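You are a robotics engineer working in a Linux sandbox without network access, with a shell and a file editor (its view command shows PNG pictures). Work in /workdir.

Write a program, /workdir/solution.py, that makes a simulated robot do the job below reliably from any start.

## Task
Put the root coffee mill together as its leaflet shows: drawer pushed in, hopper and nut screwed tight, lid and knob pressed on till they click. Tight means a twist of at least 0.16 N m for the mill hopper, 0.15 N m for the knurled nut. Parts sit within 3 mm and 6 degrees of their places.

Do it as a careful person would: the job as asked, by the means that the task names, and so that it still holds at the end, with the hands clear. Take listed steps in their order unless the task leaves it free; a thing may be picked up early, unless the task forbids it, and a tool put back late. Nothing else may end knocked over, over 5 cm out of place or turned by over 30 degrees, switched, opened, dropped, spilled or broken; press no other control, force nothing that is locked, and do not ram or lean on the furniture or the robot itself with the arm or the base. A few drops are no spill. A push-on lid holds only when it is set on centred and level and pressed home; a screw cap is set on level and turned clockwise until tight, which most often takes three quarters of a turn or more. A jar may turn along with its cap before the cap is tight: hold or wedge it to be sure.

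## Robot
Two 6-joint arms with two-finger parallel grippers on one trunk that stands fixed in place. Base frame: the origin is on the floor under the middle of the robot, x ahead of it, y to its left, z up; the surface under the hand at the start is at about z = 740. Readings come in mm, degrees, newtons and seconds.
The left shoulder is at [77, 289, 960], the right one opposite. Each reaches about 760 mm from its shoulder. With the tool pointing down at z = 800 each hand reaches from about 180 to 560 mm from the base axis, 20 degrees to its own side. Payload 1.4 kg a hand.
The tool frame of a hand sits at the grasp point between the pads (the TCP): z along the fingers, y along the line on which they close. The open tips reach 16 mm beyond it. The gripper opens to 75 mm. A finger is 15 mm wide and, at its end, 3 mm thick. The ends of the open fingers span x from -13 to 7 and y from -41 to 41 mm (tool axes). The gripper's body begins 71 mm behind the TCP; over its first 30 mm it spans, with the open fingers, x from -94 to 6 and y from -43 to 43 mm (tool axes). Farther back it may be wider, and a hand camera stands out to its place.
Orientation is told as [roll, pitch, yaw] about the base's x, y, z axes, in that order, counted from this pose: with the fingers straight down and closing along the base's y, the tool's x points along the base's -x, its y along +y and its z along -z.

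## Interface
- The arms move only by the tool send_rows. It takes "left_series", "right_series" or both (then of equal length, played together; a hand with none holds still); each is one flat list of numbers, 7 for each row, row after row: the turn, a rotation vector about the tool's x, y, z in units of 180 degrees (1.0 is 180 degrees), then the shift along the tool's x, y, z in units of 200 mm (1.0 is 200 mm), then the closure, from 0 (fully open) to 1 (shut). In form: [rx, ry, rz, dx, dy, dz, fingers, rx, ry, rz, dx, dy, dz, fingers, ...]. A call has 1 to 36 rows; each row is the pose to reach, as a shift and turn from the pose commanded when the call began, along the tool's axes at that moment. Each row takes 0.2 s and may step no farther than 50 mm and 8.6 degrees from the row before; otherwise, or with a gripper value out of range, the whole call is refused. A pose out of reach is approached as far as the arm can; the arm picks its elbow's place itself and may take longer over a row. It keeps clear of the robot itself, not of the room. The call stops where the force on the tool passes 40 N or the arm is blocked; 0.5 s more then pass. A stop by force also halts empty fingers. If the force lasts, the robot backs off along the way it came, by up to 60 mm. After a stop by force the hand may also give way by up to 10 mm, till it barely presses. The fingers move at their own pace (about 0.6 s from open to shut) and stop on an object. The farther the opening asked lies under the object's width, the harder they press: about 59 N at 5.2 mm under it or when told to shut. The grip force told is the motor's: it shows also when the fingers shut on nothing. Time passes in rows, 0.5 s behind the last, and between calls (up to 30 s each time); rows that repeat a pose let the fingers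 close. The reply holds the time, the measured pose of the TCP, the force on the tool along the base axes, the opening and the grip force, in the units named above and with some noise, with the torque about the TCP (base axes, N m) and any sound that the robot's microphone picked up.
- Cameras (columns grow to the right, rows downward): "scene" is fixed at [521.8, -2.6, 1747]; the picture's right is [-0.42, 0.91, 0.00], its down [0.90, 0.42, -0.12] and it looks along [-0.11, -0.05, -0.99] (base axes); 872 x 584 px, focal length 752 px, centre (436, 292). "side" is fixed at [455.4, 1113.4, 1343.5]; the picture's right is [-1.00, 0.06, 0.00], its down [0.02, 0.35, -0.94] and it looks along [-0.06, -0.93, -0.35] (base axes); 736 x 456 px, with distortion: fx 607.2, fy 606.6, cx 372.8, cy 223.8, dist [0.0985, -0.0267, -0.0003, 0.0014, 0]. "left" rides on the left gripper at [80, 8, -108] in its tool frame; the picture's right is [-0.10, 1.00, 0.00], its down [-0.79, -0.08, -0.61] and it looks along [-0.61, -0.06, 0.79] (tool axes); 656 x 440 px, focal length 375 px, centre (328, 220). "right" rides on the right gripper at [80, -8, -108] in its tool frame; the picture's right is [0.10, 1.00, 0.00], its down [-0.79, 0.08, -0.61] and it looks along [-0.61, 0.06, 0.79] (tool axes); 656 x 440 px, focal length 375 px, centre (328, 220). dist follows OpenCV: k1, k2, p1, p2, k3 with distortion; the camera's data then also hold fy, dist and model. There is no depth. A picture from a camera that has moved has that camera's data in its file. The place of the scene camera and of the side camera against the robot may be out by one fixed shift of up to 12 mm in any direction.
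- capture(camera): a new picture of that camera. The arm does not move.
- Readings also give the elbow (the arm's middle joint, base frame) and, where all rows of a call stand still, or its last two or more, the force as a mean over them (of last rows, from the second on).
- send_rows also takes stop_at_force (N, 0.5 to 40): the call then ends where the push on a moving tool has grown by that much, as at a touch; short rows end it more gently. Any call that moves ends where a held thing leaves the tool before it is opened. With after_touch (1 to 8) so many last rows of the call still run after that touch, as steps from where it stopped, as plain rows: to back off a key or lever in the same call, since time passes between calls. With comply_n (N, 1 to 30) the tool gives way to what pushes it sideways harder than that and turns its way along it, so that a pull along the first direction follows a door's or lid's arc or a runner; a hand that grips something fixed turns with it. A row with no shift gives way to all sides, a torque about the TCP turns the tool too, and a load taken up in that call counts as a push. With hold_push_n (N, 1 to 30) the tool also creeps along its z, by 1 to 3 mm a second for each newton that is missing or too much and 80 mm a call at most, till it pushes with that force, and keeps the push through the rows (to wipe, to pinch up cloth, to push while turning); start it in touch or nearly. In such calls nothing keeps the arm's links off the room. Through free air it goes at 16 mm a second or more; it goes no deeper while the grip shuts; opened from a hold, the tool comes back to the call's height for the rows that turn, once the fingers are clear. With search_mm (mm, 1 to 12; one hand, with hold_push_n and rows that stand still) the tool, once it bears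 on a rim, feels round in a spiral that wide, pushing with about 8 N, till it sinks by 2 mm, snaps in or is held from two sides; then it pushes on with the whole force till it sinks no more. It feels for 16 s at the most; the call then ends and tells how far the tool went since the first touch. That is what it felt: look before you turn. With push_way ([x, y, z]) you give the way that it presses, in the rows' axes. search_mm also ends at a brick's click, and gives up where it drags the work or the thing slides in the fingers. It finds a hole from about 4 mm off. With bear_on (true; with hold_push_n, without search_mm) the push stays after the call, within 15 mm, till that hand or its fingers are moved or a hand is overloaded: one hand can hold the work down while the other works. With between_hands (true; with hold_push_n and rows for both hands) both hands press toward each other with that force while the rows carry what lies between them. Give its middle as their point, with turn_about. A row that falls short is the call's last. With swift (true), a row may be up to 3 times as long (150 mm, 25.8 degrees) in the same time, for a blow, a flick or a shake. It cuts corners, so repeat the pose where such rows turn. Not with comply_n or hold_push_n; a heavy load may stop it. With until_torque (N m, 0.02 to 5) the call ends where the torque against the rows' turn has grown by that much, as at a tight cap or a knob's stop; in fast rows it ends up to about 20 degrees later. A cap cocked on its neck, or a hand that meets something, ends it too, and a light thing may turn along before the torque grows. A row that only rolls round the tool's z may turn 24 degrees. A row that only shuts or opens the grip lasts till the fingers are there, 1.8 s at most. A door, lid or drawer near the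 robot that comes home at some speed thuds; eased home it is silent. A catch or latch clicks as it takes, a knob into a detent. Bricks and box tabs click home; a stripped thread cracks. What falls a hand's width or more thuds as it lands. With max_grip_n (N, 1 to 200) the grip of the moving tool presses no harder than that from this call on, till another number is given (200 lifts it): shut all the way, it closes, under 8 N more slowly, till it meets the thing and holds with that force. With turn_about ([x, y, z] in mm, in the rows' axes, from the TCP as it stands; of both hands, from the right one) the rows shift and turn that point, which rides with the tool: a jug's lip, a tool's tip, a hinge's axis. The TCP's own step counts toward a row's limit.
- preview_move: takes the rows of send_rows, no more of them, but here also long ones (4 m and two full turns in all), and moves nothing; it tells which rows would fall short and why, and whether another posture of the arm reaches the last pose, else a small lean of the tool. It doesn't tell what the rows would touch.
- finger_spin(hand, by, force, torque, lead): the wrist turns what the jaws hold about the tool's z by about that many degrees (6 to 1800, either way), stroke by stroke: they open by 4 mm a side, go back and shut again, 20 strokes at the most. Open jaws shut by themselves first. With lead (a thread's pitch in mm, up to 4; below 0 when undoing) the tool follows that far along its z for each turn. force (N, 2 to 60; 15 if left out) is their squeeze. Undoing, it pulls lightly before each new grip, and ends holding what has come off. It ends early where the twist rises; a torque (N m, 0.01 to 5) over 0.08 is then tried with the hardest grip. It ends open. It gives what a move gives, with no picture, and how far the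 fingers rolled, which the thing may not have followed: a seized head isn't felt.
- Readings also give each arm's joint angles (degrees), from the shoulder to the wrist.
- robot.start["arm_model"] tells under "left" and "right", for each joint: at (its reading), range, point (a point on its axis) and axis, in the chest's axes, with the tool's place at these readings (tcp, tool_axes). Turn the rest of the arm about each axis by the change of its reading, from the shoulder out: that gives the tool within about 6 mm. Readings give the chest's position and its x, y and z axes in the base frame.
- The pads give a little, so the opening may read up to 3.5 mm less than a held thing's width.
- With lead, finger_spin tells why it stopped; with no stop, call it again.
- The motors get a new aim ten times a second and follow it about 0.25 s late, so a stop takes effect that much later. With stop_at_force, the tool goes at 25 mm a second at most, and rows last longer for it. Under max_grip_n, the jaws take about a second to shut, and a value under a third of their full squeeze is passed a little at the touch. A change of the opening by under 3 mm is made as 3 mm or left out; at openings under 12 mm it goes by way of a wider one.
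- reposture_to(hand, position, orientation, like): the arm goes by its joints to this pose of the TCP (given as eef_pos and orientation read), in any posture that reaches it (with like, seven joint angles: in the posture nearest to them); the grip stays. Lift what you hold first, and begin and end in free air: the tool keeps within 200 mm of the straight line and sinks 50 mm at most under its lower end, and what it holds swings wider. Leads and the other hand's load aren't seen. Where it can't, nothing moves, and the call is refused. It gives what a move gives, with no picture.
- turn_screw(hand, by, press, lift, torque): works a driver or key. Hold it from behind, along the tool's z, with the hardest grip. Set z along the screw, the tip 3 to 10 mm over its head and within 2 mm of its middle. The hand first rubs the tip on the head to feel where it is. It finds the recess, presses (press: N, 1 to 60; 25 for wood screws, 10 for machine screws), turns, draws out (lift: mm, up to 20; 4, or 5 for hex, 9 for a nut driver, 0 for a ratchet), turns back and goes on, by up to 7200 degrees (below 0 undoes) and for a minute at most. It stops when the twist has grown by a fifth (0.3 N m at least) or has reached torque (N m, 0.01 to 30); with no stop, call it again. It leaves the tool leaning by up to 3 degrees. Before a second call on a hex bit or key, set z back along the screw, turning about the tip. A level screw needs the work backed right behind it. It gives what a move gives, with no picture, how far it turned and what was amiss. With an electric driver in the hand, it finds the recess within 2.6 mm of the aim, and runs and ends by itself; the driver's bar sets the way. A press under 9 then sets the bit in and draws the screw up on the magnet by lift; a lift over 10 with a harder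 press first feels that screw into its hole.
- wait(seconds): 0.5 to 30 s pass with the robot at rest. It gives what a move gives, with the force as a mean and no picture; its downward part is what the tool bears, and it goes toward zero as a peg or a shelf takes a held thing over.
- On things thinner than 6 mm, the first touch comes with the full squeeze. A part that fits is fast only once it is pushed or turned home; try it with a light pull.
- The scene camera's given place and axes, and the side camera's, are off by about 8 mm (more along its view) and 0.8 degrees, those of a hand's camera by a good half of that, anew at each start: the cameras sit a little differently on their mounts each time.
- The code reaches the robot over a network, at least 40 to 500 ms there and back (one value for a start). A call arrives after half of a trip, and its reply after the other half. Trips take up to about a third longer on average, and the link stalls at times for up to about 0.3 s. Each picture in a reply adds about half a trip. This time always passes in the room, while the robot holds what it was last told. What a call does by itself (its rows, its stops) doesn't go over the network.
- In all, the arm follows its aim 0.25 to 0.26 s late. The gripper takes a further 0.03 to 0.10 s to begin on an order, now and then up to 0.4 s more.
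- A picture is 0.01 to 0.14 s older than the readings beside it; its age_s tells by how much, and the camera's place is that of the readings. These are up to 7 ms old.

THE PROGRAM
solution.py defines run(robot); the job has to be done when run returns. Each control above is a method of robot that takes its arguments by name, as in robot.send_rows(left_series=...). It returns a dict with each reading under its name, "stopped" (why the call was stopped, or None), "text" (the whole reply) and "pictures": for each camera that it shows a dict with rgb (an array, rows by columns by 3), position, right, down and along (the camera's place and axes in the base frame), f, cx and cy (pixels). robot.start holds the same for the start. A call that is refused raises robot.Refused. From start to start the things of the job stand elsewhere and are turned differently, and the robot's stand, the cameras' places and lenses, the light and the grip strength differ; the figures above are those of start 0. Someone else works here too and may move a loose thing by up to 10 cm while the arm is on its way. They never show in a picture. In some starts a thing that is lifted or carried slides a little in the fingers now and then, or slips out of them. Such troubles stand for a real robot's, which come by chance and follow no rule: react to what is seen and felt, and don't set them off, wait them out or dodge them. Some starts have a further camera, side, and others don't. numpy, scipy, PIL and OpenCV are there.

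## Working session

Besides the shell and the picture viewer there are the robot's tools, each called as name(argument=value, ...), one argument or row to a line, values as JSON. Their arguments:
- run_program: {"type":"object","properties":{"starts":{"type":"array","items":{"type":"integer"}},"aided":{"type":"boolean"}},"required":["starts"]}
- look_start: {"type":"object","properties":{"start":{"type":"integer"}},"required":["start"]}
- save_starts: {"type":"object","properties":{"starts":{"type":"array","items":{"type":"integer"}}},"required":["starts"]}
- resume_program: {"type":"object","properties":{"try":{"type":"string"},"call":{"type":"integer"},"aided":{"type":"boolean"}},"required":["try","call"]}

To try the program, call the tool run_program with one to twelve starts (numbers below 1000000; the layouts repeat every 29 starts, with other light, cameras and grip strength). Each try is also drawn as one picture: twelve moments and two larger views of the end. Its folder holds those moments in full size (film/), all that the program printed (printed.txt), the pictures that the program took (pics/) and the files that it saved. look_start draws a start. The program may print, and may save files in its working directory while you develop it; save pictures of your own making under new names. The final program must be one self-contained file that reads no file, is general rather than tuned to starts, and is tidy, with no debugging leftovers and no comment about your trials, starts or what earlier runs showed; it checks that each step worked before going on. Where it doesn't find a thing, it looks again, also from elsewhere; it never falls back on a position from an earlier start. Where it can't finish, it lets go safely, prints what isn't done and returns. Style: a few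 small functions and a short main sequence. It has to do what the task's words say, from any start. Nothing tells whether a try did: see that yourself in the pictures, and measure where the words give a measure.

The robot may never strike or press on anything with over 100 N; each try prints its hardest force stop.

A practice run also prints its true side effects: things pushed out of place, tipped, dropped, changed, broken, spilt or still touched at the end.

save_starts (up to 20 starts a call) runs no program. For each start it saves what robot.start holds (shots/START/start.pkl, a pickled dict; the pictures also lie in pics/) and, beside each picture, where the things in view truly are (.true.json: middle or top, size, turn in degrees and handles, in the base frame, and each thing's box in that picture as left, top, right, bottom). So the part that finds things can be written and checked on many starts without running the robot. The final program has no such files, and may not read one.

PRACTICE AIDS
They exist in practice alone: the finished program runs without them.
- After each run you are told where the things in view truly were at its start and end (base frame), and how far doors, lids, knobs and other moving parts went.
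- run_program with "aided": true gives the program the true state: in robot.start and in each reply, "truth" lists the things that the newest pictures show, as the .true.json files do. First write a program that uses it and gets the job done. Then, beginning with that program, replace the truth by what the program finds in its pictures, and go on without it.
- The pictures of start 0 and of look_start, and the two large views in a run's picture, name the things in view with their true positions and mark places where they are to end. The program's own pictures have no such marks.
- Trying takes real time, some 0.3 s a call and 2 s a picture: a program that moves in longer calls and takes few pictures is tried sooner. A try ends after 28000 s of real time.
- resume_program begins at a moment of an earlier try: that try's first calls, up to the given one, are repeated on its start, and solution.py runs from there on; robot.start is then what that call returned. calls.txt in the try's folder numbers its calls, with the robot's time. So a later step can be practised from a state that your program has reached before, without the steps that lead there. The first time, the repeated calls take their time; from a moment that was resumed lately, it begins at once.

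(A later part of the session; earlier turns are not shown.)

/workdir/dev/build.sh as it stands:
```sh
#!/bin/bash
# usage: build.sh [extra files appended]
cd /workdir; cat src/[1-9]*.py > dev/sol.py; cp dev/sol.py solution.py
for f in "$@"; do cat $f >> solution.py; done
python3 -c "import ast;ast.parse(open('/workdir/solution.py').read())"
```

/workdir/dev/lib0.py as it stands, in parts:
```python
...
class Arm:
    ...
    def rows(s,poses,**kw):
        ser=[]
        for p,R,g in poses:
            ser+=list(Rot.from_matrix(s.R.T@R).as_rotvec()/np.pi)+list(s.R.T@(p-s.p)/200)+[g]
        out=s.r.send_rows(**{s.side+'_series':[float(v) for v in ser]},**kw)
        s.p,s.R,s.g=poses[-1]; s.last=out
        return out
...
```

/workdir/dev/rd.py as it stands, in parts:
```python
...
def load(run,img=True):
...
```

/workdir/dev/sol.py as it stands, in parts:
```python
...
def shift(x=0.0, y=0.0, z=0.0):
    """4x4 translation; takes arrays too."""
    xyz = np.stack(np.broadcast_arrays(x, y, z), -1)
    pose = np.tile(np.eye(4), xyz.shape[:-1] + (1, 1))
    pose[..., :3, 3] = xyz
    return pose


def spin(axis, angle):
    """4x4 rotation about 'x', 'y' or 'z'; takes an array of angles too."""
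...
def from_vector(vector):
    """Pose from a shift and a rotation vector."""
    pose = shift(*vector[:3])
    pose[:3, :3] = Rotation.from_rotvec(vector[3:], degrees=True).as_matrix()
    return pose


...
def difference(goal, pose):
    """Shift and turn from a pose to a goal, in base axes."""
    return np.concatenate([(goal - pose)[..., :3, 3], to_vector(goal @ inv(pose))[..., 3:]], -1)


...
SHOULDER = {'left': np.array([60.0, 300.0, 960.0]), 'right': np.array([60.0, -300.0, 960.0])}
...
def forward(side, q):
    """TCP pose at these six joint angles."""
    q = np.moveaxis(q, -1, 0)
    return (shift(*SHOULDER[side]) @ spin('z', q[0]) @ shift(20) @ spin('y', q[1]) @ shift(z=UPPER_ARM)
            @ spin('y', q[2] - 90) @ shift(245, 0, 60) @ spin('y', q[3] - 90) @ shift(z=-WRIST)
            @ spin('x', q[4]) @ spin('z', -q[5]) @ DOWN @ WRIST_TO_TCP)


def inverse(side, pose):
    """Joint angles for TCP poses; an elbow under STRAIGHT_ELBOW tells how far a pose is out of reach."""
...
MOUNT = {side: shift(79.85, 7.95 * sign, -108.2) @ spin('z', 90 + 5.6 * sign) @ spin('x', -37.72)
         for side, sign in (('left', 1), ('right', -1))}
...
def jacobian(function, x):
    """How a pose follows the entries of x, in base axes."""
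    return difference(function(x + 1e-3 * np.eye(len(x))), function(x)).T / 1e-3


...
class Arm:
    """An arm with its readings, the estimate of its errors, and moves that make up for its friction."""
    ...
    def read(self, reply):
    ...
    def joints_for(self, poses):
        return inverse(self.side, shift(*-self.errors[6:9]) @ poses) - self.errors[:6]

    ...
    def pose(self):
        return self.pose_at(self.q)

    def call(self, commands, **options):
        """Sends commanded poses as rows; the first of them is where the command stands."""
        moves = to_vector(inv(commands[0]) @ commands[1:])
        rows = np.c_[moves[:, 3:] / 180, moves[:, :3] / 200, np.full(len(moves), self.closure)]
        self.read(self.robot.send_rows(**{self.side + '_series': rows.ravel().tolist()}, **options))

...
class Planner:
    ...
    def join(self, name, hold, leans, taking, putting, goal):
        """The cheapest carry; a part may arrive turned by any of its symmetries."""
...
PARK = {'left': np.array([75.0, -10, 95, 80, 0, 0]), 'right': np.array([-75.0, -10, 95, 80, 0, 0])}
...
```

View /tmp/a.png

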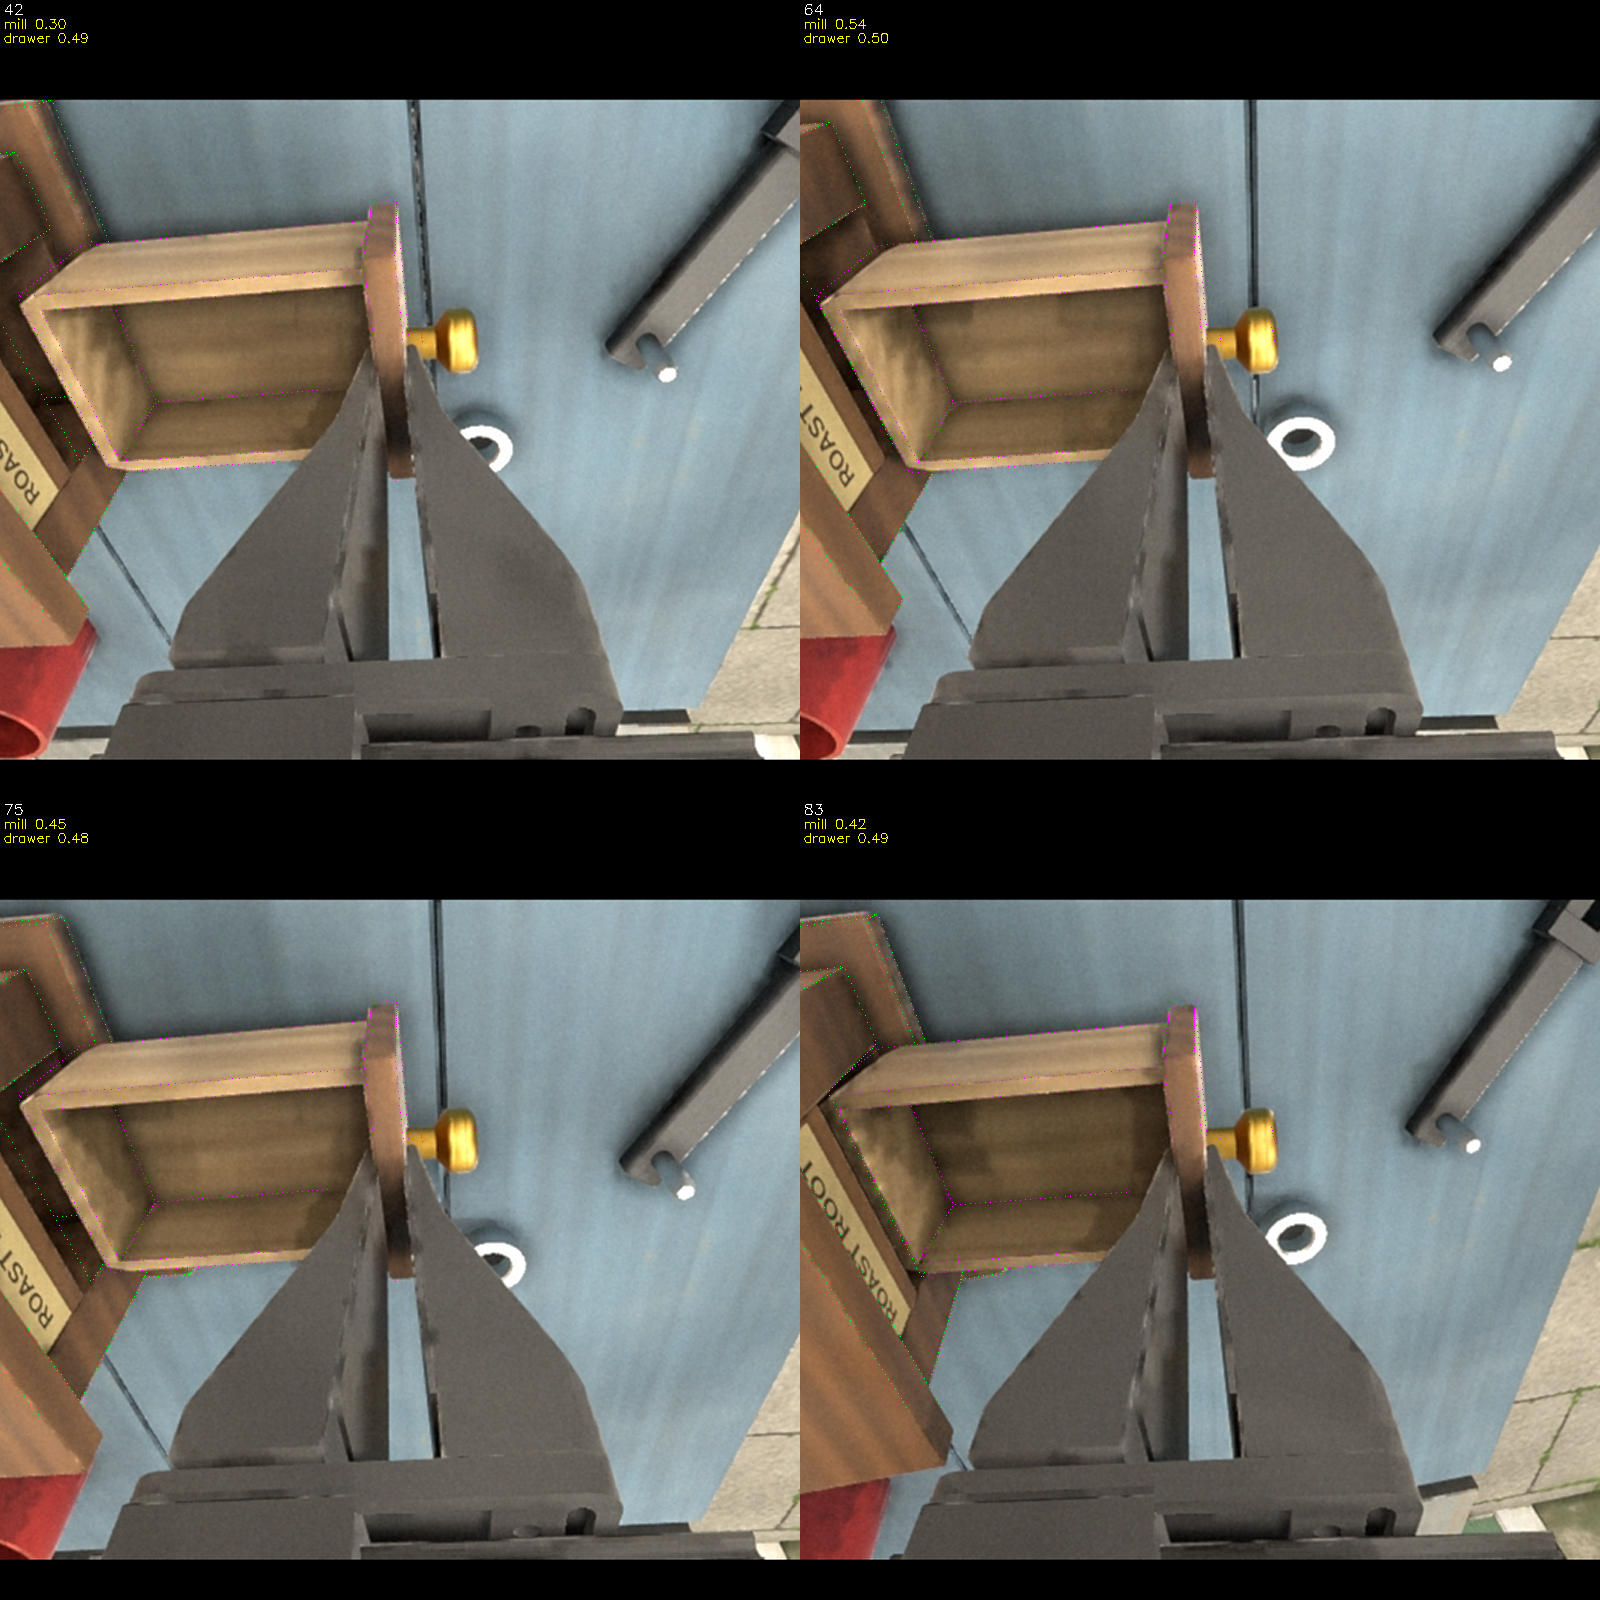

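```bash
cd /workdir; cat > /tmp/c.py <<'E'
import sys; sys.path.insert(0,'/workdir/dev')
from sol import *; import rd,types
np.set_printoptions(precision=2,suppress=True,linewidth=200)
L=rd.load(int(sys.argv[1]),False); r=types.SimpleNamespace(start=L[0][2]); side=sys.argv[2]
a=Arm(r,side); cmd=forward(side,a.q); qc=a.q
for n in range(1,int(sys.argv[3])):
    nm,kw,o=L[n]
    if nm=='capture' and kw['camera']==side:
        p=o['pictures'][side]; P=shift(*p['position']); P[:3,:3]=np.array([p['right'],p['down'],p['along']]).T
        print(n,'   pic dq',inverse(side,P@inv(MOUNT[side]))-a.q,p.get('age_s'))
    if nm!='send_rows' or side+'_series' not in kw: continue
    q0=a.q; a.read(o); rows=np.reshape(kw[side+'_series'],(-1,7))
    cmd=cmd@from_vector(np.r_[rows[-1,3:6]*200,rows[-1,:3]*180]); q1=inverse(side,cmd)
    print(n,len(rows),'dq',(a.q-q0).round(1),'lag',q1-a.q,'q',a.q[1:4].round(0))
E
python3 /tmp/c.py 10 left 72
```

```text
1    pic dq [-0.12 -0.07  0.12 -0.04 -0.04  0.01] 0.03
2 20 dq [106.5 -26.8  12.9  -0.8   2.   31.3] lag [ 0.75 -0.98  0.98 -0.92 -0.53  0.8 ] q [-10.  95.  80.]
6 32 dq [-117.9   59.1  -54.6   -4.1   -2.     1.7] lag [ 0.1  -1.49  1.   -1.57  0.54 -0.22] q [49. 40. 76.]
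7    pic dq [-0.1  -0.19  0.54 -0.59 -0.02 -0.12] 0.048
8 7 dq [  1.4   5.2   8.7 -23.7  -1.8   2. ] lag [ 0.11 -0.58  1.43 -1.75 -0.31  0.  ] q [54. 49. 52.]
9    pic dq [-0.04 -0.1   0.23 -0.34 -0.01 -0.1 ] 0.02
10 8 dq [ 13.8  11.6 -12.2  -3.3  -0.4  -0.3] lag [-0.03 -0.36  1.42 -1.69 -0.47 -0.13] q [66. 37. 49.]
11    pic dq [-0.05 -0.35  0.65 -0.44 -0.08  0.01] 0.039
12 2 dq [-0.  -0.2  1.4 -1.4  0.   0. ] lag [ 0.01 -0.15  0.02 -0.3  -0.49 -0.14] q [66. 38. 48.]
13 7 dq [ -0.3   8.4   2.5 -31.   -0.4   0.8] lag [-0.37  0.98  1.85 -2.34 -0.45  0.48] q [74. 40. 17.]
14    pic dq [-0.05 -0.24  0.45 -0.37  0.02 -0.1 ] 0.037
15 4 dq [-0.5  0.8  3.1 -5.9  0.3 -0.8] lag [-0.41  1.36  1.09 -1.43  0.78 -0.64] q [75. 44. 11.]
16    pic dq [-0.01 -0.2   0.36 -0.09  0.   -0.06] 0.036
17 4 dq [-0.1  0.2 -0.  -0.1 -0.2  0.3] lag [-0.36  1.94 -0.86  0.01 -0.45  0.34] q [75. 44. 11.]
18 1 dq [-0.1  0.4  0.6 -1.1  0.2 -0.1] lag [-0.3   1.6   0.71 -1.08  0.74 -0.72] q [76. 44. 10.]
19 1 dq [ 0.  -0.1  0.2 -0.4  0.1 -0.2] lag [-0.31  1.65  0.51 -0.66  0.93 -0.52] q [76. 44.  9.]
20 1 dq [-0.1  0.4  0.1 -0.   0.8 -0. ] lag [-0.25  1.25  0.44 -0.63  0.35 -0.52] q [76. 44.  9.]
21 1 dq [ 0.   0.1 -0.5  0.9 -0.3 -0.2] lag [-0.27  1.16 -1.58  1.22 -0.65 -0.32] q [76. 44. 10.]
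22 1 dq [ 0.   0.2 -2.2  1.6 -0.3  0.3] lag [-0.3   0.99 -0.66  0.72 -0.5   0.45] q [76. 42. 12.]
23 1 dq [-0.  -0.1  0.2  0.5 -0.  -0. ] lag [-0.26  1.07  0.64  0.2  -0.5   0.46] q [76. 42. 12.]
24 1 dq [-0.  -0.1  0.2  0.1  0.2  0.1] lag [-0.25  1.12  0.47  0.1   0.38  0.36] q [76. 42. 12.]
25 1 dq [-0.   0.   0.  -0.  -0.  -0.1] lag [-0.25  1.12  0.47  0.1   0.38 -0.46] q [76. 42. 12.]
26 2 dq [-0.   0.  -0.  -0.   0.1 -0. ] lag [-0.24  1.1   0.47  0.12  0.29 -0.46] q [76. 42. 12.]
27 5 dq [ 0.  -1.7 -0.7  4.  -0.1  0. ] lag [-0.26 -2.84 -0.24 -0.77  0.37 -0.46] q [74. 41. 16.]
28    pic dq [-0.03 -0.33  0.36 -0.14 -0.02 -0.09] 0.048
29 7 dq [-0.   2.  -0.4 -2.5  0.  -0.1] lag [-0.23  1.14 -0.12 -2.11  0.36 -0.37] q [76. 41. 14.]
30 2 dq [ 0.  -0.1  0.2 -1.2  0.   0. ] lag [-0.23  1.21 -0.28 -0.9   0.36 -0.37] q [76. 41. 13.]
31 5 dq [ 0.  -2.8 -0.6  2.9 -0.  -0. ] lag [-0.24 -1.95 -1.32  1.43  0.37 -0.36] q [73. 41. 15.]
32 10 dq [ 9.  -7.4 -3.1 47.4 -0.5 -0.2] lag [ 0.4   0.34  1.99 -0.93 -0.74 -0.41] q [66. 37. 63.]
33    pic dq [-0.04 -0.34  0.75 -0.26 -0.06  0.01] 0.032
34 2 dq [-0.   0.1  0.1  0.1 -0.  -0. ] lag [ 0.42  0.24  1.88 -1.05 -0.74 -0.41] q [66. 38. 63.]
35 5 dq [  0.4  -0.3   7.9 -13.4   2.2  -4.9] lag [ 0.43  1.35  0.5  -1.17  0.66 -0.5 ] q [66. 45. 50.]
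36    pic dq [-0.03 -0.27  0.49 -0.33 -0.08 -0.07] 0.025
37 4 dq [ 0.1  2.2  0.3 -3.6  0.1 -0. ] lag [ 0.4   0.93  1.53 -1.57  0.64 -0.56] q [68. 46. 46.]
38    pic dq [-0.01 -0.22  0.45 -0.26 -0.08 -0.08] 0.045
39 4 dq [-0.2 -0.1  2.3 -1.9  0.  -0.2] lag [ 0.02  1.1   0.64 -0.94  0.47 -0.44] q [68. 48. 44.]
40 1 dq [ 0.   0.1 -0.4 -0.  -0.   0.3] lag [ 0.02  0.98 -0.64 -0.93  0.74  0.39] q [68. 48. 44.]
41 1 dq [-0.1 -0.  -0.3  0.1  0.6 -0.2] lag [ 0.09  1.02 -0.76  0.83  0.39 -0.4 ] q [68. 47. 44.]
42 1 dq [ 0.1  0.  -0.1  0.2 -0.  -0. ] lag [ 0.03  0.98 -0.7   0.97  0.41 -0.52] q [68. 47. 44.]
43 1 dq [-0.1  0.1 -0.7  0.9 -0.2  0. ] lag [ 0.08  0.87  0.    0.02 -0.63 -0.53] q [68. 47. 45.]
44 1 dq [ 0.  -0.2  0.4 -0.5 -0.  -0.2] lag [ 0.04  1.08  1.05 -0.96 -0.62 -0.32] q [68. 47. 45.]
45 1 dq [ 0.   0.1  0.2 -0.2 -0.1  0.2] lag [ 0.01  0.99  1.13 -0.76 -0.52  0.42] q [68. 47. 45.]
46 2 dq [-0.  -0.2  0.3 -0.3 -0.   0.1] lag [ 0.05  1.16  0.79 -0.49 -0.51  0.32] q [68. 48. 44.]
47 5 dq [ 0.  -1.  -1.9  4.   0.   0. ] lag [ 0.03 -1.92 -1.08  0.95 -0.52  0.32] q [67. 46. 48.]
48    pic dq [ 0.01 -0.13  0.25 -0.02 -0.09  0.01] 0.026
49 7 dq [-0.   1.1  1.2 -3.1 -0.  -0. ] lag [ 0.05  1.21  1.25 -1.29 -0.51  0.32] q [68. 47. 45.]
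50 2 dq [ 0.  -0.1  1.  -1.   0.   0. ] lag [ 0.03  1.29  0.29 -0.28 -0.52  0.32] q [68. 48. 44.]
51 5 dq [ 0.  -0.7 -4.4  6.   0.   0. ] lag [ 0.01 -2.35 -0.04  0.34 -0.53  0.32] q [67. 43. 50.]
52 9 dq [-14.3 -12.   15.6  18.1  -2.3   5.5] lag [-0.16 -2.25  1.5   0.04 -0.64  0.44] q [55. 59. 68.]
53    pic dq [-0.05 -0.22  0.38 -0.09 -0.07 -0.04] 0.037
54 2 dq [-0.  -0.1  0.2  0.  -0.  -0. ] lag [-0.15 -2.19  1.34  0.02 -0.64  0.44] q [55. 59. 68.]
55 6 dq [-0.8  7.6 -5.4 -3.4 -0.3  8.5] lag [-0.28  0.84  1.55 -1.43 -0.52  0.67] q [63. 54. 65.]
56    pic dq [-0.07 -0.25  0.51 -0.38 -0.03 -0.03] 0.04
57 4 dq [-0.2  1.4  2.4 -2.8  0.2  0.5] lag [-0.23  1.29  0.44 -0.48  0.13  0.39] q [64. 56. 62.]
58    pic dq [-0.06 -0.28  0.55 -0.3  -0.07 -0.06] 0.038
59 4 dq [ 0.2  1.1 -1.3 -0.1 -0.1 -0.7] lag [ 0.11  1.15 -0.51 -0.38 -0.64 -0.32] q [65. 55. 62.]
60 1 dq [-0.2 -0.1  0.4 -0.1 -0.1  0.5] lag [-0.24  1.25  0.91 -0.32 -0.57  0.48] q [65. 55. 62.]
61 1 dq [0.1 0.1 0.2 0.  0.1 0.2] lag [ 0.05  1.2   0.93 -0.34 -0.63  0.29] q [65. 55. 62.]
62 1 dq [-0.1  0.1  0.   0.  -0.1 -0.3] lag [-0.23  1.11  0.9  -0.36 -0.56 -0.47] q [65. 55. 62.]
63 1 dq [ 0.1  0.1 -0.2  1.  -0.  -0. ] lag [ 0.12  1.05 -0.41  0.27 -0.55 -0.47] q [65. 55. 63.]
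64 1 dq [ 0.1  0.1 -0.7 -0.4 -0.  -0.1] lag [ 0.05  0.9  -0.05 -0.96 -0.53 -0.36] q [66. 55. 63.]
65 1 dq [-0.  -0.   0.  -0.3  0.   0. ] lag [ 0.07  0.91 -0.09 -0.64 -0.56 -0.44] q [66. 55. 62.]
66 1 dq [ 0.1  0.   0.   0.3 -0.1 -0. ] lag [ 0.    0.9  -0.1   0.56 -0.45 -0.43] q [66. 55. 63.]
67 2 dq [-0. -0.  0.  0. -0. -0.] lag [ 0.03  0.9  -0.1   0.56 -0.44 -0.43] q [66. 55. 63.]
68 5 dq [-0.  -1.6 -0.8  3.7 -0.  -0.1] lag [ 0.05 -1.65 -1.36  0.91 -0.43 -0.34] q [64. 54. 66.]
69    pic dq [-0.05 -0.19  0.33 -0.09 -0.09 -0.04] 0.029
70 7 dq [ 0.   1.2  1.  -3.8  0.  -0.1] lag [ 0.05  1.45  0.48 -0.36 -0.43 -0.23] q [65. 55. 63.]
71 2 dq [-0.1  0.1  0.1 -0.   0.   0. ] lag [ 0.11  1.32  0.41 -0.32 -0.45 -0.23] q [65. 55. 63.]
```

```bash
cd /workdir; cat > /tmp/c.py <<'E'
import sys; sys.path.insert(0,'/workdir/dev')
from sol import *; import rd,types
np.set_printoptions(precision=2,suppress=True,linewidth=200)
for run,side in ((10,'left'),(10,'right'),(11,'left')):
    L=rd.load(run,False); r=types.SimpleNamespace(start=L[0][2])
    a=Arm(r,side); cmd=forward(side,a.q); X=[];Y=[]
    for n in range(1,len(L)):
        nm,kw,o=L[n]
        if nm!='send_rows' or side+'_series' not in kw: continue
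        q0=a.q; a.read(o); rows=np.reshape(kw[side+'_series'],(-1,7))
        cmd=cmd@from_vector(np.r_[rows[-1,3:6]*200,rows[-1,:3]*180]); q1=inverse(side,cmd)
        J=jacobian(lambda q:forward(side,q),a.q); J[:3]*=1e-3*180/np.pi
        tau=-J.T@np.r_[a.force,o[side+'_ft_torque']]
        if run==11 and n>=78: print(n,'q',a.q.round(1),'lag',q1-a.q,'tau',tau)
        if run==10 or n<82: X.append(q1-a.q); Y.append(tau)
    X,Y=np.array(X),np.array(Y)
    for j in range(6):
        k,c=np.polyfit(X[:,j],Y[:,j],1); print(run,side,j+1,f'k={k*57.3:.0f} Nm/rad c={c:.2f} resid={np.std(Y[:,j]-k*X[:,j]-c)/k:.2f} deg  lag range {X[:,j].min():.2f} {X[:,j].max():.2f}')
E
python3 /tmp/c.py
```

```text
10 left 1 k=51 Nm/rad c=-0.09 resid=0.31 deg  lag range -0.41 0.75
10 left 2 k=23 Nm/rad c=0.13 resid=3.12 deg  lag range -2.84 1.94
10 left 3 k=70 Nm/rad c=-0.49 resid=1.04 deg  lag range -1.58 1.99
10 left 4 k=-18 Nm/rad c=-0.38 resid=-4.17 deg  lag range -2.34 1.43
10 left 5 k=4 Nm/rad c=-0.05 resid=1.96 deg  lag range -0.74 0.93
10 left 6 k=6 Nm/rad c=0.00 resid=0.42 deg  lag range -0.72 0.80
10 right 1 k=45 Nm/rad c=0.06 resid=0.24 deg  lag range -0.50 0.40
10 right 2 k=25 Nm/rad c=0.17 resid=2.19 deg  lag range -2.04 1.66
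10 right 3 k=92 Nm/rad c=-0.10 resid=0.50 deg  lag range -1.53 1.39
10 right 4 k=-37 Nm/rad c=-0.35 resid=-1.40 deg  lag range -1.66 1.46
10 right 5 k=7 Nm/rad c=0.01 resid=1.22 deg  lag range -0.87 0.92
10 right 6 k=6 Nm/rad c=-0.03 resid=0.75 deg  lag range -1.12 0.65
78 q [-36.3  57.6  63.2  62.1  -3.1 -79.5] lag [ 0.39  0.74 -0.46 -0.22  0.28  0.76] tau [ 0.57 -1.89 -3.07 -2.2   0.07 -0.33]
79 q [-36.2  57.6  63.2  62.   -3.  -78.7] lag [ 0.38  0.75 -0.67 -0.13  0.45  0.43] tau [ 0.4  -0.76 -1.55 -1.25  0.13 -0.19]
80 q [-36.3  57.6  63.1  62.1  -2.9 -79.2] lag [ 0.39  0.71 -0.56 -0.2   0.35 -0.74] tau [ 0.55 -1.72 -3.14 -2.37  0.01 -0.5 ]
81 q [-36.2  57.6  63.1  62.   -2.9 -79.6] lag [ 0.37  0.73 -0.59 -0.14  0.38 -0.56] tau [ 0.42 -1.18 -2.01 -1.51  0.05 -0.28]
82 q [-36.7  78.2  21.   91.6  -2.7 -79.5] lag [  0.8  -19.88  41.54 -29.7    0.16  -0.66] tau [-0.14  1.85 -0.12 -1.8   0.06 -0.3 ]
84 q [-36.7  78.6  20.8  90.3  -2.7 -79.7] lag [  0.81 -20.31  41.71 -28.41   0.16  -0.46] tau [-0.22  0.57 -1.04 -2.34 -0.04 -0.39]
85 q [-36.5  63.6  47.3  73.1  -2.5 -79.4] lag [  1.09 -16.01  25.93 -13.59   0.14   0.68] tau [-0.59  0.06  1.4   1.7  -0.13  0.3 ]
11 left 1 k=36 Nm/rad c=0.18 resid=0.45 deg  lag range -0.44 0.54
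11 left 2 k=1 Nm/rad c=-0.16 resid=64.81 deg  lag range -2.10 1.41
11 left 3 k=99 Nm/rad c=-0.93 resid=0.61 deg  lag range -1.41 1.00
11 left 4 k=-90 Nm/rad c=-1.26 resid=-0.53 deg  lag range -1.39 0.90
11 left 5 k=4 Nm/rad c=0.08 resid=2.24 deg  lag range -1.32 0.80
11 left 6 k=7 Nm/rad c=-0.15 resid=1.16 deg  lag range -0.74 0.77
```

```bash
cd /workdir; cat > /tmp/e2.py <<'E'


import pickle
def run(robot):
    rng=np.random.default_rng(1); out=[]
    for side,sg in (('left',-1),('right',1)):
        a=Arm(robot,side); st={'c':a.q.copy()}
        def go(qs,**k):
            qs=np.vstack([st['c'],qs]); a.call(forward(side,qs),**k); st['c']=qs[-1]; return a.q-qs[-1]
        base=np.array([-sg*5,38,72,55,0,0.0]) if side=='left' else np.array([-sg*5,52,45,50,0,0.0])
        go(np.linspace(st['c'],base,25)[1:])
        A=np.array([0.6,2.8,2.4,2.4,1.3,1.1])
        for rep in range(10):
            for name in ('step','ramp','slow','d8','d16','d30','dd16','dd32','s8'):
                tgt=base+rng.uniform(-1,1,6)*3; s=rng.choice([-1,1],6); s[2]=-s[1]; s[3]=s[1]
                off=s*np.array([1.5,4,5,4,3,3])
                go(np.linspace(st['c'],tgt-off,6)[1:])
                if name=='step': e=go([tgt])
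                elif name=='ramp': e=go(np.linspace(tgt-off,tgt,5)[1:])
                elif name=='slow': e=go(np.linspace(tgt-off,tgt,21)[1:])
                else:
                    n=int(name.lstrip('ds')); k=np.arange(n); sign=(-1.0)**(k//2 if name[:2]=='dd' else k)
                    amp=np.linspace(1,0.25,n)*(1.5 if name=='s8' else 1)
                    e=go(np.vstack([tgt+np.outer(sign*amp,A*s),tgt]),swift=True)
                e2=go([tgt]*3)
                out.append((side,name,s,e,e2,tgt))
        go(np.linspace(st['c'],PARK[side],30)[1:])
    pickle.dump(out,open('out.pkl','wb'))
E
dev/build.sh /tmp/e2.py; cat > /tmp/a2.py <<'E'
import sys,pickle,glob; sys.path.insert(0,'/workdir/dev')
from sol import *
np.set_printoptions(precision=2,suppress=True,linewidth=200)
for p in sorted(glob.glob(f'/workdir/runs/{sys.argv[1]}*/out.pkl')):
  O=pickle.load(open(p,'rb'))
  for side in ('left','right'):
    o=[x for x in O if x[0]==side]; m=np.mean([x[3] for x in o],0); print(side,'bias',m)
    for name in dict.fromkeys(x[1] for x in o):
        r=[x for x in o if x[1]==name]; S=np.array([x[2] for x in r]); E=np.array([x[3] for x in r])-m; E2=np.array([x[4] for x in r])-m
        mu=(E*S).mean(0); R=E-mu*S; D=np.array([difference(forward(side,x[5]+e),forward(side,x[5]))[:3] for x,e in zip(r,R)])
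        print(f'{name:5s} mean',mu,'sd',R.std(0),'later',(E2-E).std(0),'xyz sd',D.std(0).round(1))
E
```

```text
(no output)
```

run_program(
  starts=[0],
)

```text
start 0: the program ran to its end; ended at 1197 s after 544 calls; force stops 0; side effects: none; picture: runs/012_start0/film.png
truly, at the start (base frame, mm): mill drawer middle [452.0, 117.0, 758.0], turned -143.0 degrees; burr spindle middle [376.0, -180.0, 794.0], turned -166.0 degrees; ring burr middle [597.0, -118.0, 748.0], turned 80.0 degrees; spacer ring middle [425.0, 39.0, 744.0], turned -42.0 degrees; mill crank middle [332.0, 39.0, 753.0], turned 14.0 degrees; mill hopper middle [651.0, -40.0, 765.0], turned -172.0 degrees; hopper lid middle [403.0, -62.0, 749.0], turned -170.0 degrees; knurled nut middle [280.0, -126.0, 748.0], turned 88.0 degrees; crank knob middle [581.0, 102.0, 754.0], turned -159.0 degrees; spindle block middle [376.0, -180.0, 748.0], turned -166.0 degrees; roof peg middle [181.0, -380.0, 760.0], turned -135.0 degrees; peg block middle [164.0, -397.0, 751.0], turned -135.0 degrees; coffee mill leaflet middle [665.0, -279.0, 873.0], turned -131.0 degrees; vent cowl middle [206.0, -475.0, 755.0], turned -135.0 degrees; root coffee carton middle [627.0, 278.0, 750.0], turned -38.0 degrees
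truly, at the end (base frame, mm): mill drawer middle [452.0, 117.0, 758.0], turned -143.0 degrees; burr spindle middle [376.0, -180.0, 794.0], turned -166.0 degrees; ring burr middle [597.0, -118.0, 748.0], turned 80.0 degrees; spacer ring middle [425.0, 39.0, 744.0], turned -42.0 degrees; mill crank middle [332.0, 39.0, 753.0], turned 14.0 degrees; mill hopper middle [651.0, -40.0, 765.0], turned -172.0 degrees; hopper lid middle [403.0, -62.0, 749.0], turned -170.0 degrees; knurled nut middle [280.0, -126.0, 748.0], turned 88.0 degrees; crank knob middle [581.0, 102.0, 754.0], turned -159.0 degrees; root drying tray middle [83.0, -507.0, 751.0], turned -135.0 degrees; vent cowl middle [206.0, -475.0, 755.0], turned -135.0 degrees; roof peg middle [181.0, -380.0, 760.0], turned -135.0 degrees; peg block middle [164.0, -397.0, 751.0], turned -135.0 degrees; drying safe leaflet middle [156.0, -863.0, 873.0], turned -135.0 degrees
truly, parts that move: yellow mailer right inner wall turns from 90 (shut) to 0 (open) degrees: 0 at the start, 0 to 0 on the way, 0 at the end; yellow mailer right front ear turns from 90 (shut) to 0 (open) degrees: -0 at the start, -0 to -0 on the way, -0 at the end; yellow mailer right wall top turns from 90 (shut) to 0 (open) degrees: 0 at the start, 0 to 0 on the way, 0 at the end; yellow mailer right outer wall turns from 90 (shut) to 0 (open) degrees: -0 at the start, -0 to -0 on the way, -0 at the end
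```

```bash
cd /workdir; python3 /tmp/a2.py 012
```

```text
left bias [ 0.03  0.54 -0.22  0.27  0.04  0.06]
step  mean [-0.33 -1.56 -0.8  -1.21 -1.01 -0.89] sd [0.11 0.16 0.33 0.17 0.09 0.1 ] later [0.12 0.24 0.11 0.54 0.32 0.42] xyz sd [1.1 0.9 1.2]
ramp  mean [-0.35 -1.5  -1.05 -0.95 -0.82 -0.63] sd [0.06 0.11 0.2  0.13 0.07 0.1 ] later [0.05 0.14 0.19 0.27 0.18 0.16] xyz sd [0.5 0.4 0.5]
slow  mean [-0.4  -1.45 -0.93 -0.68 -0.76 -0.58] sd [0.05 0.13 0.21 0.11 0.11 0.12] later [0.02 0.07 0.14 0.16 0.04 0.08] xyz sd [0.4 0.4 0.2]
d8    mean [-0.18 -0.71 -0.26 -0.18 -0.48 -0.26] sd [0.05 0.17 0.26 0.18 0.06 0.09] later [0.01 0.03 0.04 0.03 0.03 0.  ] xyz sd [0.6 0.4 0.9]
d16   mean [-0.18 -0.57 -0.06 -0.04 -0.34 -0.21] sd [0.04 0.13 0.17 0.07 0.07 0.04] later [0.01 0.01 0.01 0.01 0.   0.03] xyz sd [0.6 0.3 0.3]
d30   mean [-0.16 -0.55 -0.04 -0.05 -0.32 -0.15] sd [0.03 0.13 0.13 0.08 0.07 0.1 ] later [0.01 0.01 0.01 0.01 0.   0.03] xyz sd [0.3 0.3 0.6]
dd16  mean [ 0.02  0.12  0.03  0.05 -0.   -0.08] sd [0.05 0.11 0.13 0.15 0.09 0.1 ] later [0.02 0.01 0.02 0.01 0.03 0.  ] xyz sd [0.6 0.5 0.7]
dd32  mean [-0.02 -0.11 -0.14 -0.1   0.   -0.03] sd [0.05 0.12 0.1  0.1  0.06 0.09] later [0.01 0.01 0.02 0.01 0.01 0.  ] xyz sd [0.5 0.4 0.9]
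s8    mean [-0.14 -0.16  0.05  0.01 -0.24 -0.23] sd [0.03 0.06 0.18 0.12 0.05 0.07] later [0.02 0.01 0.02 0.01 0.04 0.  ] xyz sd [0.6 0.4 0.6]
right bias [0.08 0.03 0.17 0.2  0.01 0.09]
step  mean [-0.3  -1.55 -1.13 -1.61 -1.08 -0.82] sd [0.1  0.62 0.49 0.23 0.32 0.15] later [0.09 0.25 0.31 0.57 0.42 0.43] xyz sd [1.8 1.5 7.7]
ramp  mean [-0.26 -1.73 -1.16 -1.21 -0.87 -0.63] sd [0.06 0.41 0.42 0.27 0.25 0.12] later [0.04 0.24 0.37 0.38 0.14 0.13] xyz sd [1.2 1.  4.2]
slow  mean [-0.34 -1.64 -0.93 -0.75 -0.85 -0.49] sd [0.09 0.18 0.29 0.55 0.26 0.15] later [0.02 0.04 0.08 0.12 0.06 0.06] xyz sd [2.  1.8 2. ]
d8    mean [-0.26 -0.72 -0.11 -0.36 -0.55 -0.15] sd [0.31 0.81 0.22 0.41 0.46 0.21] later [0.01 0.01 0.02 0.01 0.01 0.  ] xyz sd [1.8 4.3 7.4]
d16   mean [-0.13 -0.62 -0.06 -0.23 -0.31 -0.14] sd [0.04 0.16 0.14 0.17 0.06 0.08] later [0.01 0.01 0.02 0.02 0.01 0.  ] xyz sd [0.5 0.4 1.3]
d30   mean [-0.12 -0.54  0.01 -0.17 -0.27 -0.12] sd [0.06 0.31 0.18 0.36 0.08 0.1 ] later [0.01 0.01 0.01 0.01 0.01 0.  ] xyz sd [1.4 0.8 3. ]
dd16  mean [-0.09 -0.08  0.01 -0.15 -0.14 -0.16] sd [0.32 0.43 0.38 0.69 0.62 0.26] later [0.01 0.01 0.03 0.02 0.01 0.03] xyz sd [1.9 5.2 4.7]
dd32  mean [-0.05 -0.05  0.04  0.05 -0.14 -0.  ] sd [0.1  0.27 0.28 0.28 0.27 0.11] later [0.01 0.02 0.01 0.02 0.03 0.  ] xyz sd [1.  1.7 2.7]
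s8    mean [-0.13 -0.24 -0.07 -0.24 -0.34 -0.17] sd [0.13 0.51 0.39 0.95 0.08 0.18] later [0.01 0.02 0.11 0.02 0.01 0.  ] xyz sd [2.3 1.8 4.8]
```

```bash
cd /workdir; cat > /tmp/c.py <<'E'
import sys,pickle; sys.path.insert(0,'/workdir/dev')
from sol import *
np.set_printoptions(precision=2,suppress=True,linewidth=200)
O=pickle.load(open('/workdir/runs/012_start0/out.pkl','rb'))
for x in O:
    if x[1] in('dd32','dd16') and (x[0]=='right' or x[1]=='dd32'): print(x[0],x[1],x[3],forward(x[0],x[5])[:3,3].round(0))
E
python3 /tmp/c.py
```

```text
left dd32 [-0.07  0.34 -0.    0.13  0.15  0.06] [521. 355. 889.]
left dd32 [-0.12  0.31 -0.07  0.18  0.05  0.01] [508. 338. 890.]
left dd32 [ 0.03  0.43 -0.14  0.3   0.06 -0.15] [534. 345. 920.]
left dd32 [-0.06  0.54  0.01  0.11  0.06 -0.07] [511. 360. 890.]
left dd32 [ 0.04  0.24  0.11  0.12 -0.03  0.1 ] [523. 348. 920.]
left dd32 [-0.    0.34  0.05 -0.04  0.02 -0.02] [505. 352. 879.]
left dd32 [ 0.    0.29 -0.24  0.07  0.05  0.2 ] [510. 325. 872.]
left dd32 [-0.01  0.31 -0.28  0.33  0.02  0.12] [512. 329. 892.]
left dd32 [ 0.01  0.4  -0.31  0.21 -0.12  0.09] [519. 328. 890.]
left dd32 [-0.01  0.39 -0.19  0.31  0.03  0.08] [496. 345. 902.]
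right dd16 [ 0.02  0.26 -0.22  0.06 -0.15  0.07] [ 623. -346.  918.]
right dd32 [ 0.22 -0.15  0.2   0.48  0.59  0.24] [ 623. -359.  906.]
right dd16 [ 0.41 -1.05 -0.74  1.73  0.2   0.45] [ 627. -361.  896.]
right dd32 [ 0.27 -0.21 -0.36  0.7   0.31  0.19] [ 625. -371.  917.]
right dd16 [ 0.48 -0.48 -0.14  0.77  0.87  0.34] [ 638. -354.  915.]
right dd32 [ 0.    0.22 -0.41  0.14 -0.05  0.05] [ 614. -350.  909.]
right dd16 [-0.01  0.28  0.52 -0.14  0.15 -0.16] [ 623. -320.  914.]
right dd32 [ 0.12 -0.07 -0.18  0.74  0.4   0.22] [ 620. -369.  907.]
right dd16 [ 0.   -0.01  0.24 -0.07  0.09  0.05] [ 626. -342.  919.]
right dd32 [ 0.01  0.09 -0.27  0.34  0.03 -0.02] [ 622. -336.  904.]
right dd16 [ 0.01  0.12 -0.2   1.12  0.07  0.22] [ 640. -388.  950.]
right dd32 [-0.02  0.16  0.18 -0.04  0.01 -0.01] [ 627. -358.  932.]
right dd16 [ 0.04  0.2  -0.65  0.01 -0.12  0.07] [ 639. -331.  920.]
right dd32 [ 0.09  0.22  0.3  -0.04 -0.11  0.12] [ 631. -327.  897.]
right dd16 [ 0.05  0.16 -0.48  0.38  0.06  0.11] [ 628. -347.  954.]
right dd32 [ 0.3  -0.48  0.4   0.66  0.55  0.32] [ 633. -375.  920.]
right dd16 [ 0.09  0.42  0.16  0.07 -0.05 -0.03] [ 639. -355.  947.]
right dd32 [ 0.09  0.3   0.21  0.15 -0.21  0.06] [ 628. -336.  948.]
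right dd16 [ 1.07 -0.44  0.01  1.92  2.05  0.89] [ 632. -378.  900.]
right dd32 [ 0.11  0.5   0.23  0.11 -0.13 -0.02] [ 628. -353.  917.]
```

```bash
cd /workdir; cat > /tmp/e2.py <<'E'


import pickle
def run(robot):
    rng=np.random.default_rng(1); out=[]
    for side,base in (('left',np.array([5,62,45,35,0,0.0])),('left',np.array([-20,20,105,45,0,0.0])),('right',np.array([-10,30,85,55,0,0.0]))):
        a=Arm(robot,side) if not out or side=='right' else a
        def go(d,**k):
            qs=a.q+np.vstack([np.zeros(6),d]); a.call(forward(side,qs),**k); return a.q-qs[-1]
        go(np.linspace(0,1,25)[1:,None]*(base-a.q))
        home=a.pose
        reach=norm(a.pose[:2,3]-SHOULDER[side][:2])
        lag=np.array([0.35,0.5+0.0021*reach,-0.95,0.85,0.75,0.55])
        def tail(name):
            kind,n,hi,lo=name; k=np.arange(n); sign={1:(-1.0)**k,2:(-1.0)**(k//2),3:np.sin(k*2*np.pi/3+np.pi/3)}[kind]
            return np.vstack([np.outer(sign*np.linspace(hi,lo,n),lag),np.zeros(6)])
        for name in ((1,10,3.8,2.2),(1,16,3.4,2.2),(1,8,3.2,3.0),(2,12,1.7,0.9),(2,20,1.6,0.9),(2,16,1.3,0.9),(3,15,2.4,1.4)):
            go(tail(name),swift=True)
            for rep in range(14):
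                size=(1,15)[rep%2]
                goal=shift(*rng.normal(0,size,3)*(0.6,0.6,1))@home if size>1 else shift(*rng.normal(0,size,3))@a.pose
                d=a.joints_for(goal)-a.q; q0=a.q
                e=go(np.vstack([np.linspace(0,1,4)[1:,None]*d,d+tail(name)]) if size>1 else d+tail(name),swift=True)
                D=difference(a.pose,goal); out.append((side,reach,name,size,e,spin('z',-a.q[0])[:3,:3]@D[:3]))
    pickle.dump(out,open('out.pkl','wb'))
E
dev/build.sh /tmp/e2.py; cat > /tmp/a2.py <<'E'
import sys,pickle,glob,numpy as np
np.set_printoptions(precision=2,suppress=True,linewidth=200)
rms=lambda x:np.sqrt(np.mean(np.square(x),0))
O=[pickle.load(open(p,'rb')) for p in sorted(glob.glob(f'/workdir/runs/{sys.argv[1]}*/out.pkl'))]
for name in dict.fromkeys(x[2] for x in O[0]):
    for size in (1,15):
        print(name,size,'joints',rms([x[4] for o in O for x in o if x[2]==name and x[3]==size]),' | '.join(str(rms([x[5] for o in O for x in o if x[2]==name and x[3]==size and abs(x[1]-r)<40])) for r in dict.fromkeys(x[1] for x in O[0])), 'by start',[round(float(rms([np.linalg.norm(x[5][:2]) for x in o if x[2]==name and x[3]==size])),2) for o in O])
print(set(round(x[1]) for x in O[0]))
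E
```

```text
(no output)
```

run_program(
  starts=[0,29,58],
)

```text
start 0: the program ran to its end; ended at 1229 s after 318 calls; force stops 0; side effects: none; picture: runs/013_start0/film.png
truly, at the start (base frame, mm): mill drawer middle [452.0, 117.0, 758.0], turned -143.0 degrees; burr spindle middle [376.0, -180.0, 794.0], turned -166.0 degrees; ring burr middle [597.0, -118.0, 748.0], turned 80.0 degrees; spacer ring middle [425.0, 39.0, 744.0], turned -42.0 degrees; mill crank middle [332.0, 39.0, 753.0], turned 14.0 degrees; mill hopper middle [651.0, -40.0, 765.0], turned -172.0 degrees; hopper lid middle [403.0, -62.0, 749.0], turned -170.0 degrees; knurled nut middle [280.0, -126.0, 748.0], turned 88.0 degrees; crank knob middle [581.0, 102.0, 754.0], turned -159.0 degrees; spindle block middle [376.0, -180.0, 748.0], turned -166.0 degrees; roof peg middle [181.0, -380.0, 760.0], turned -135.0 degrees; peg block middle [164.0, -397.0, 751.0], turned -135.0 degrees; coffee mill leaflet middle [665.0, -279.0, 873.0], turned -131.0 degrees; vent cowl middle [206.0, -475.0, 755.0], turned -135.0 degrees; root coffee carton middle [627.0, 278.0, 750.0], turned -38.0 degrees
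truly, at the end (base frame, mm): mill drawer middle [452.0, 117.0, 758.0], turned -143.0 degrees; burr spindle middle [376.0, -180.0, 794.0], turned -166.0 degrees; ring burr middle [597.0, -118.0, 748.0], turned 80.0 degrees; spacer ring middle [425.0, 39.0, 744.0], turned -42.0 degrees; mill crank middle [332.0, 39.0, 753.0], turned 14.0 degrees; mill hopper middle [651.0, -40.0, 765.0], turned -172.0 degrees; hopper lid middle [403.0, -62.0, 749.0], turned -170.0 degrees; knurled nut middle [280.0, -126.0, 748.0], turned 88.0 degrees; crank knob middle [581.0, 102.0, 754.0], turned -159.0 degrees; coffee mill leaflet middle [665.0, -279.0, 873.0], turned -131.0 degrees; root coffee carton middle [627.0, 278.0, 750.0], turned -38.0 degrees; spindle block middle [376.0, -180.0, 748.0], turned -166.0 degrees; vent cowl middle [206.0, -475.0, 755.0], turned -135.0 degrees; roof peg middle [181.0, -380.0, 760.0], turned -135.0 degrees; peg block middle [164.0, -397.0, 751.0], turned -135.0 degrees; wrapped soap middle [733.0, 179.0, 749.0], turned -50.0 degrees
truly, parts that move: yellow mailer right inner wall turns from 90 (shut) to 0 (open) degrees: 0 at the start, 0 to 0 on the way, 0 at the end; yellow mailer right wall top turns from 90 (shut) to 0 (open) degrees: 0 at the start, 0 to 0 on the way, 0 at the end; yellow mailer right front ear turns from 90 (shut) to 0 (open) degrees: -0 at the start, -0 to -0 on the way, -0 at the end; yellow mailer right outer wall turns from 90 (shut) to 0 (open) degrees: -0 at the start, -0 to -0 on the way, -0 at the end; yellow mailer right back ear turns from 90 (shut) to 0 (open) degrees: 0 at the start, 0 to 0 on the way, 0 at the end

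start 29: the program ran to its end; ended at 1272 s after 318 calls; force stops 0; side effects: none; picture: runs/013_start29/film.png
truly, at the start (base frame, mm): mill drawer middle [452.0, 117.0, 758.0], turned -143.0 degrees; burr spindle middle [376.0, -180.0, 794.0], turned -166.0 degrees; ring burr middle [597.0, -118.0, 748.0], turned 80.0 degrees; spacer ring middle [425.0, 39.0, 744.0], turned -42.0 degrees; mill crank middle [332.0, 39.0, 753.0], turned 14.0 degrees; mill hopper middle [651.0, -40.0, 765.0], turned -172.0 degrees; hopper lid middle [403.0, -62.0, 749.0], turned -170.0 degrees; knurled nut middle [280.0, -126.0, 748.0], turned 88.0 degrees; crank knob middle [581.0, 102.0, 754.0], turned -159.0 degrees; spindle block middle [376.0, -180.0, 748.0], turned -166.0 degrees; roof peg middle [181.0, -380.0, 760.0], turned -135.0 degrees; leaf drying tray middle [65.0, -305.0, 751.0], turned -135.0 degrees; peg block middle [164.0, -397.0, 751.0], turned -135.0 degrees; roof peg middle [147.0, -414.0, 760.0], turned -135.0 degrees; coffee mill leaflet middle [665.0, -279.0, 873.0], turned -131.0 degrees; root coffee carton middle [627.0, 278.0, 750.0], turned -38.0 degrees
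truly, at the end (base frame, mm): mill drawer middle [452.0, 117.0, 758.0], turned -143.0 degrees; burr spindle middle [376.0, -180.0, 794.0], turned -166.0 degrees; ring burr middle [597.0, -118.0, 748.0], turned 80.0 degrees; spacer ring middle [425.0, 39.0, 744.0], turned -42.0 degrees; mill crank middle [332.0, 39.0, 753.0], turned 14.0 degrees; mill hopper middle [651.0, -40.0, 765.0], turned -172.0 degrees; hopper lid middle [403.0, -62.0, 749.0], turned -170.0 degrees; knurled nut middle [280.0, -126.0, 748.0], turned 88.0 degrees; crank knob middle [581.0, 102.0, 754.0], turned -159.0 degrees; coffee mill leaflet middle [665.0, -279.0, 873.0], turned -131.0 degrees; spindle block middle [376.0, -180.0, 748.0], turned -166.0 degrees; root coffee carton middle [627.0, 278.0, 750.0], turned -38.0 degrees; vent cowl middle [206.0, -475.0, 755.0], turned -135.0 degrees; roof peg middle [181.0, -380.0, 760.0], turned -135.0 degrees; peg block middle [164.0, -397.0, 751.0], turned -135.0 degrees; roof peg middle [147.0, -414.0, 760.0], turned -135.0 degrees
truly, parts that move: yellow mailer right inner wall turns from 90 (shut) to 0 (open) degrees: 0 at the start, 0 to 0 on the way, 0 at the end; yellow mailer right wall top turns from 90 (shut) to 0 (open) degrees: 0 at the start, 0 to 0 on the way, 0 at the end; yellow mailer right front ear turns from 90 (shut) to 0 (open) degrees: -0 at the start, -0 to -0 on the way, -0 at the end; yellow mailer right outer wall turns from 90 (shut) to 0 (open) degrees: -0 at the start, -0 to -0 on the way, -0 at the end; yellow mailer front wall turns from 90 (shut) to 0 (open) degrees: 0 at the start, 0 to 0 on the way, 0 at the end

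start 58: the program ran to its end; ended at 1221 s after 318 calls; force stops 0; side effects: none; picture: runs/013_start58/film.png
truly, at the start (base frame, mm): mill drawer middle [452.0, 117.0, 758.0], turned -143.0 degrees; burr spindle middle [376.0, -180.0, 794.0], turned -166.0 degrees; ring burr middle [597.0, -118.0, 748.0], turned 80.0 degrees; spacer ring middle [425.0, 39.0, 744.0], turned -42.0 degrees; mill crank middle [332.0, 39.0, 753.0], turned 14.0 degrees; mill hopper middle [651.0, -40.0, 765.0], turned -172.0 degrees; hopper lid middle [403.0, -62.0, 749.0], turned -170.0 degrees; knurled nut middle [280.0, -126.0, 748.0], turned 88.0 degrees; crank knob middle [581.0, 102.0, 754.0], turned -159.0 degrees; spindle block middle [376.0, -180.0, 748.0], turned -166.0 degrees; roof peg middle [181.0, -380.0, 760.0], turned -135.0 degrees; peg block middle [164.0, -397.0, 751.0], turned -135.0 degrees; leaf drying tray middle [65.0, -305.0, 751.0], turned -135.0 degrees; roof peg middle [147.0, -414.0, 760.0], turned -135.0 degrees; vent cowl middle [206.0, -475.0, 755.0], turned -135.0 degrees; coffee mill leaflet middle [665.0, -279.0, 873.0], turned -131.0 degrees
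truly, at the end (base frame, mm): mill drawer middle [452.0, 117.0, 758.0], turned -143.0 degrees; burr spindle middle [376.0, -180.0, 794.0], turned -166.0 degrees; ring burr middle [597.0, -118.0, 748.0], turned 80.0 degrees; spacer ring middle [425.0, 39.0, 744.0], turned -42.0 degrees; mill crank middle [332.0, 39.0, 753.0], turned 14.0 degrees; mill hopper middle [651.0, -40.0, 765.0], turned -172.0 degrees; hopper lid middle [403.0, -62.0, 749.0], turned -170.0 degrees; knurled nut middle [280.0, -126.0, 748.0], turned 88.0 degrees; crank knob middle [581.0, 102.0, 754.0], turned -159.0 degrees; coffee mill leaflet middle [665.0, -279.0, 873.0], turned -131.0 degrees; spindle block middle [376.0, -180.0, 748.0], turned -166.0 degrees; root coffee carton middle [627.0, 278.0, 750.0], turned -38.0 degrees; vent cowl middle [206.0, -475.0, 755.0], turned -135.0 degrees; roof peg middle [181.0, -380.0, 760.0], turned -135.0 degrees; peg block middle [164.0, -397.0, 751.0], turned -135.0 degrees; roof peg middle [147.0, -414.0, 760.0], turned -135.0 degrees
truly, parts that move: yellow mailer right inner wall turns from 90 (shut) to 0 (open) degrees: 0 at the start, 0 to 0 on the way, 0 at the end; yellow mailer right wall top turns from 90 (shut) to 0 (open) degrees: 0 at the start, 0 to 0 on the way, 0 at the end; yellow mailer right front ear turns from 90 (shut) to 0 (open) degrees: -0 at the start, -0 to -0 on the way, -0 at the end; yellow mailer right outer wall turns from 90 (shut) to 0 (open) degrees: -0 at the start, -0 to -0 on the way, -0 at the end; yellow mailer right back ear turns from 90 (shut) to 0 (open) degrees: 0 at the start, 0 to 0 on the way, 0 at the end
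```

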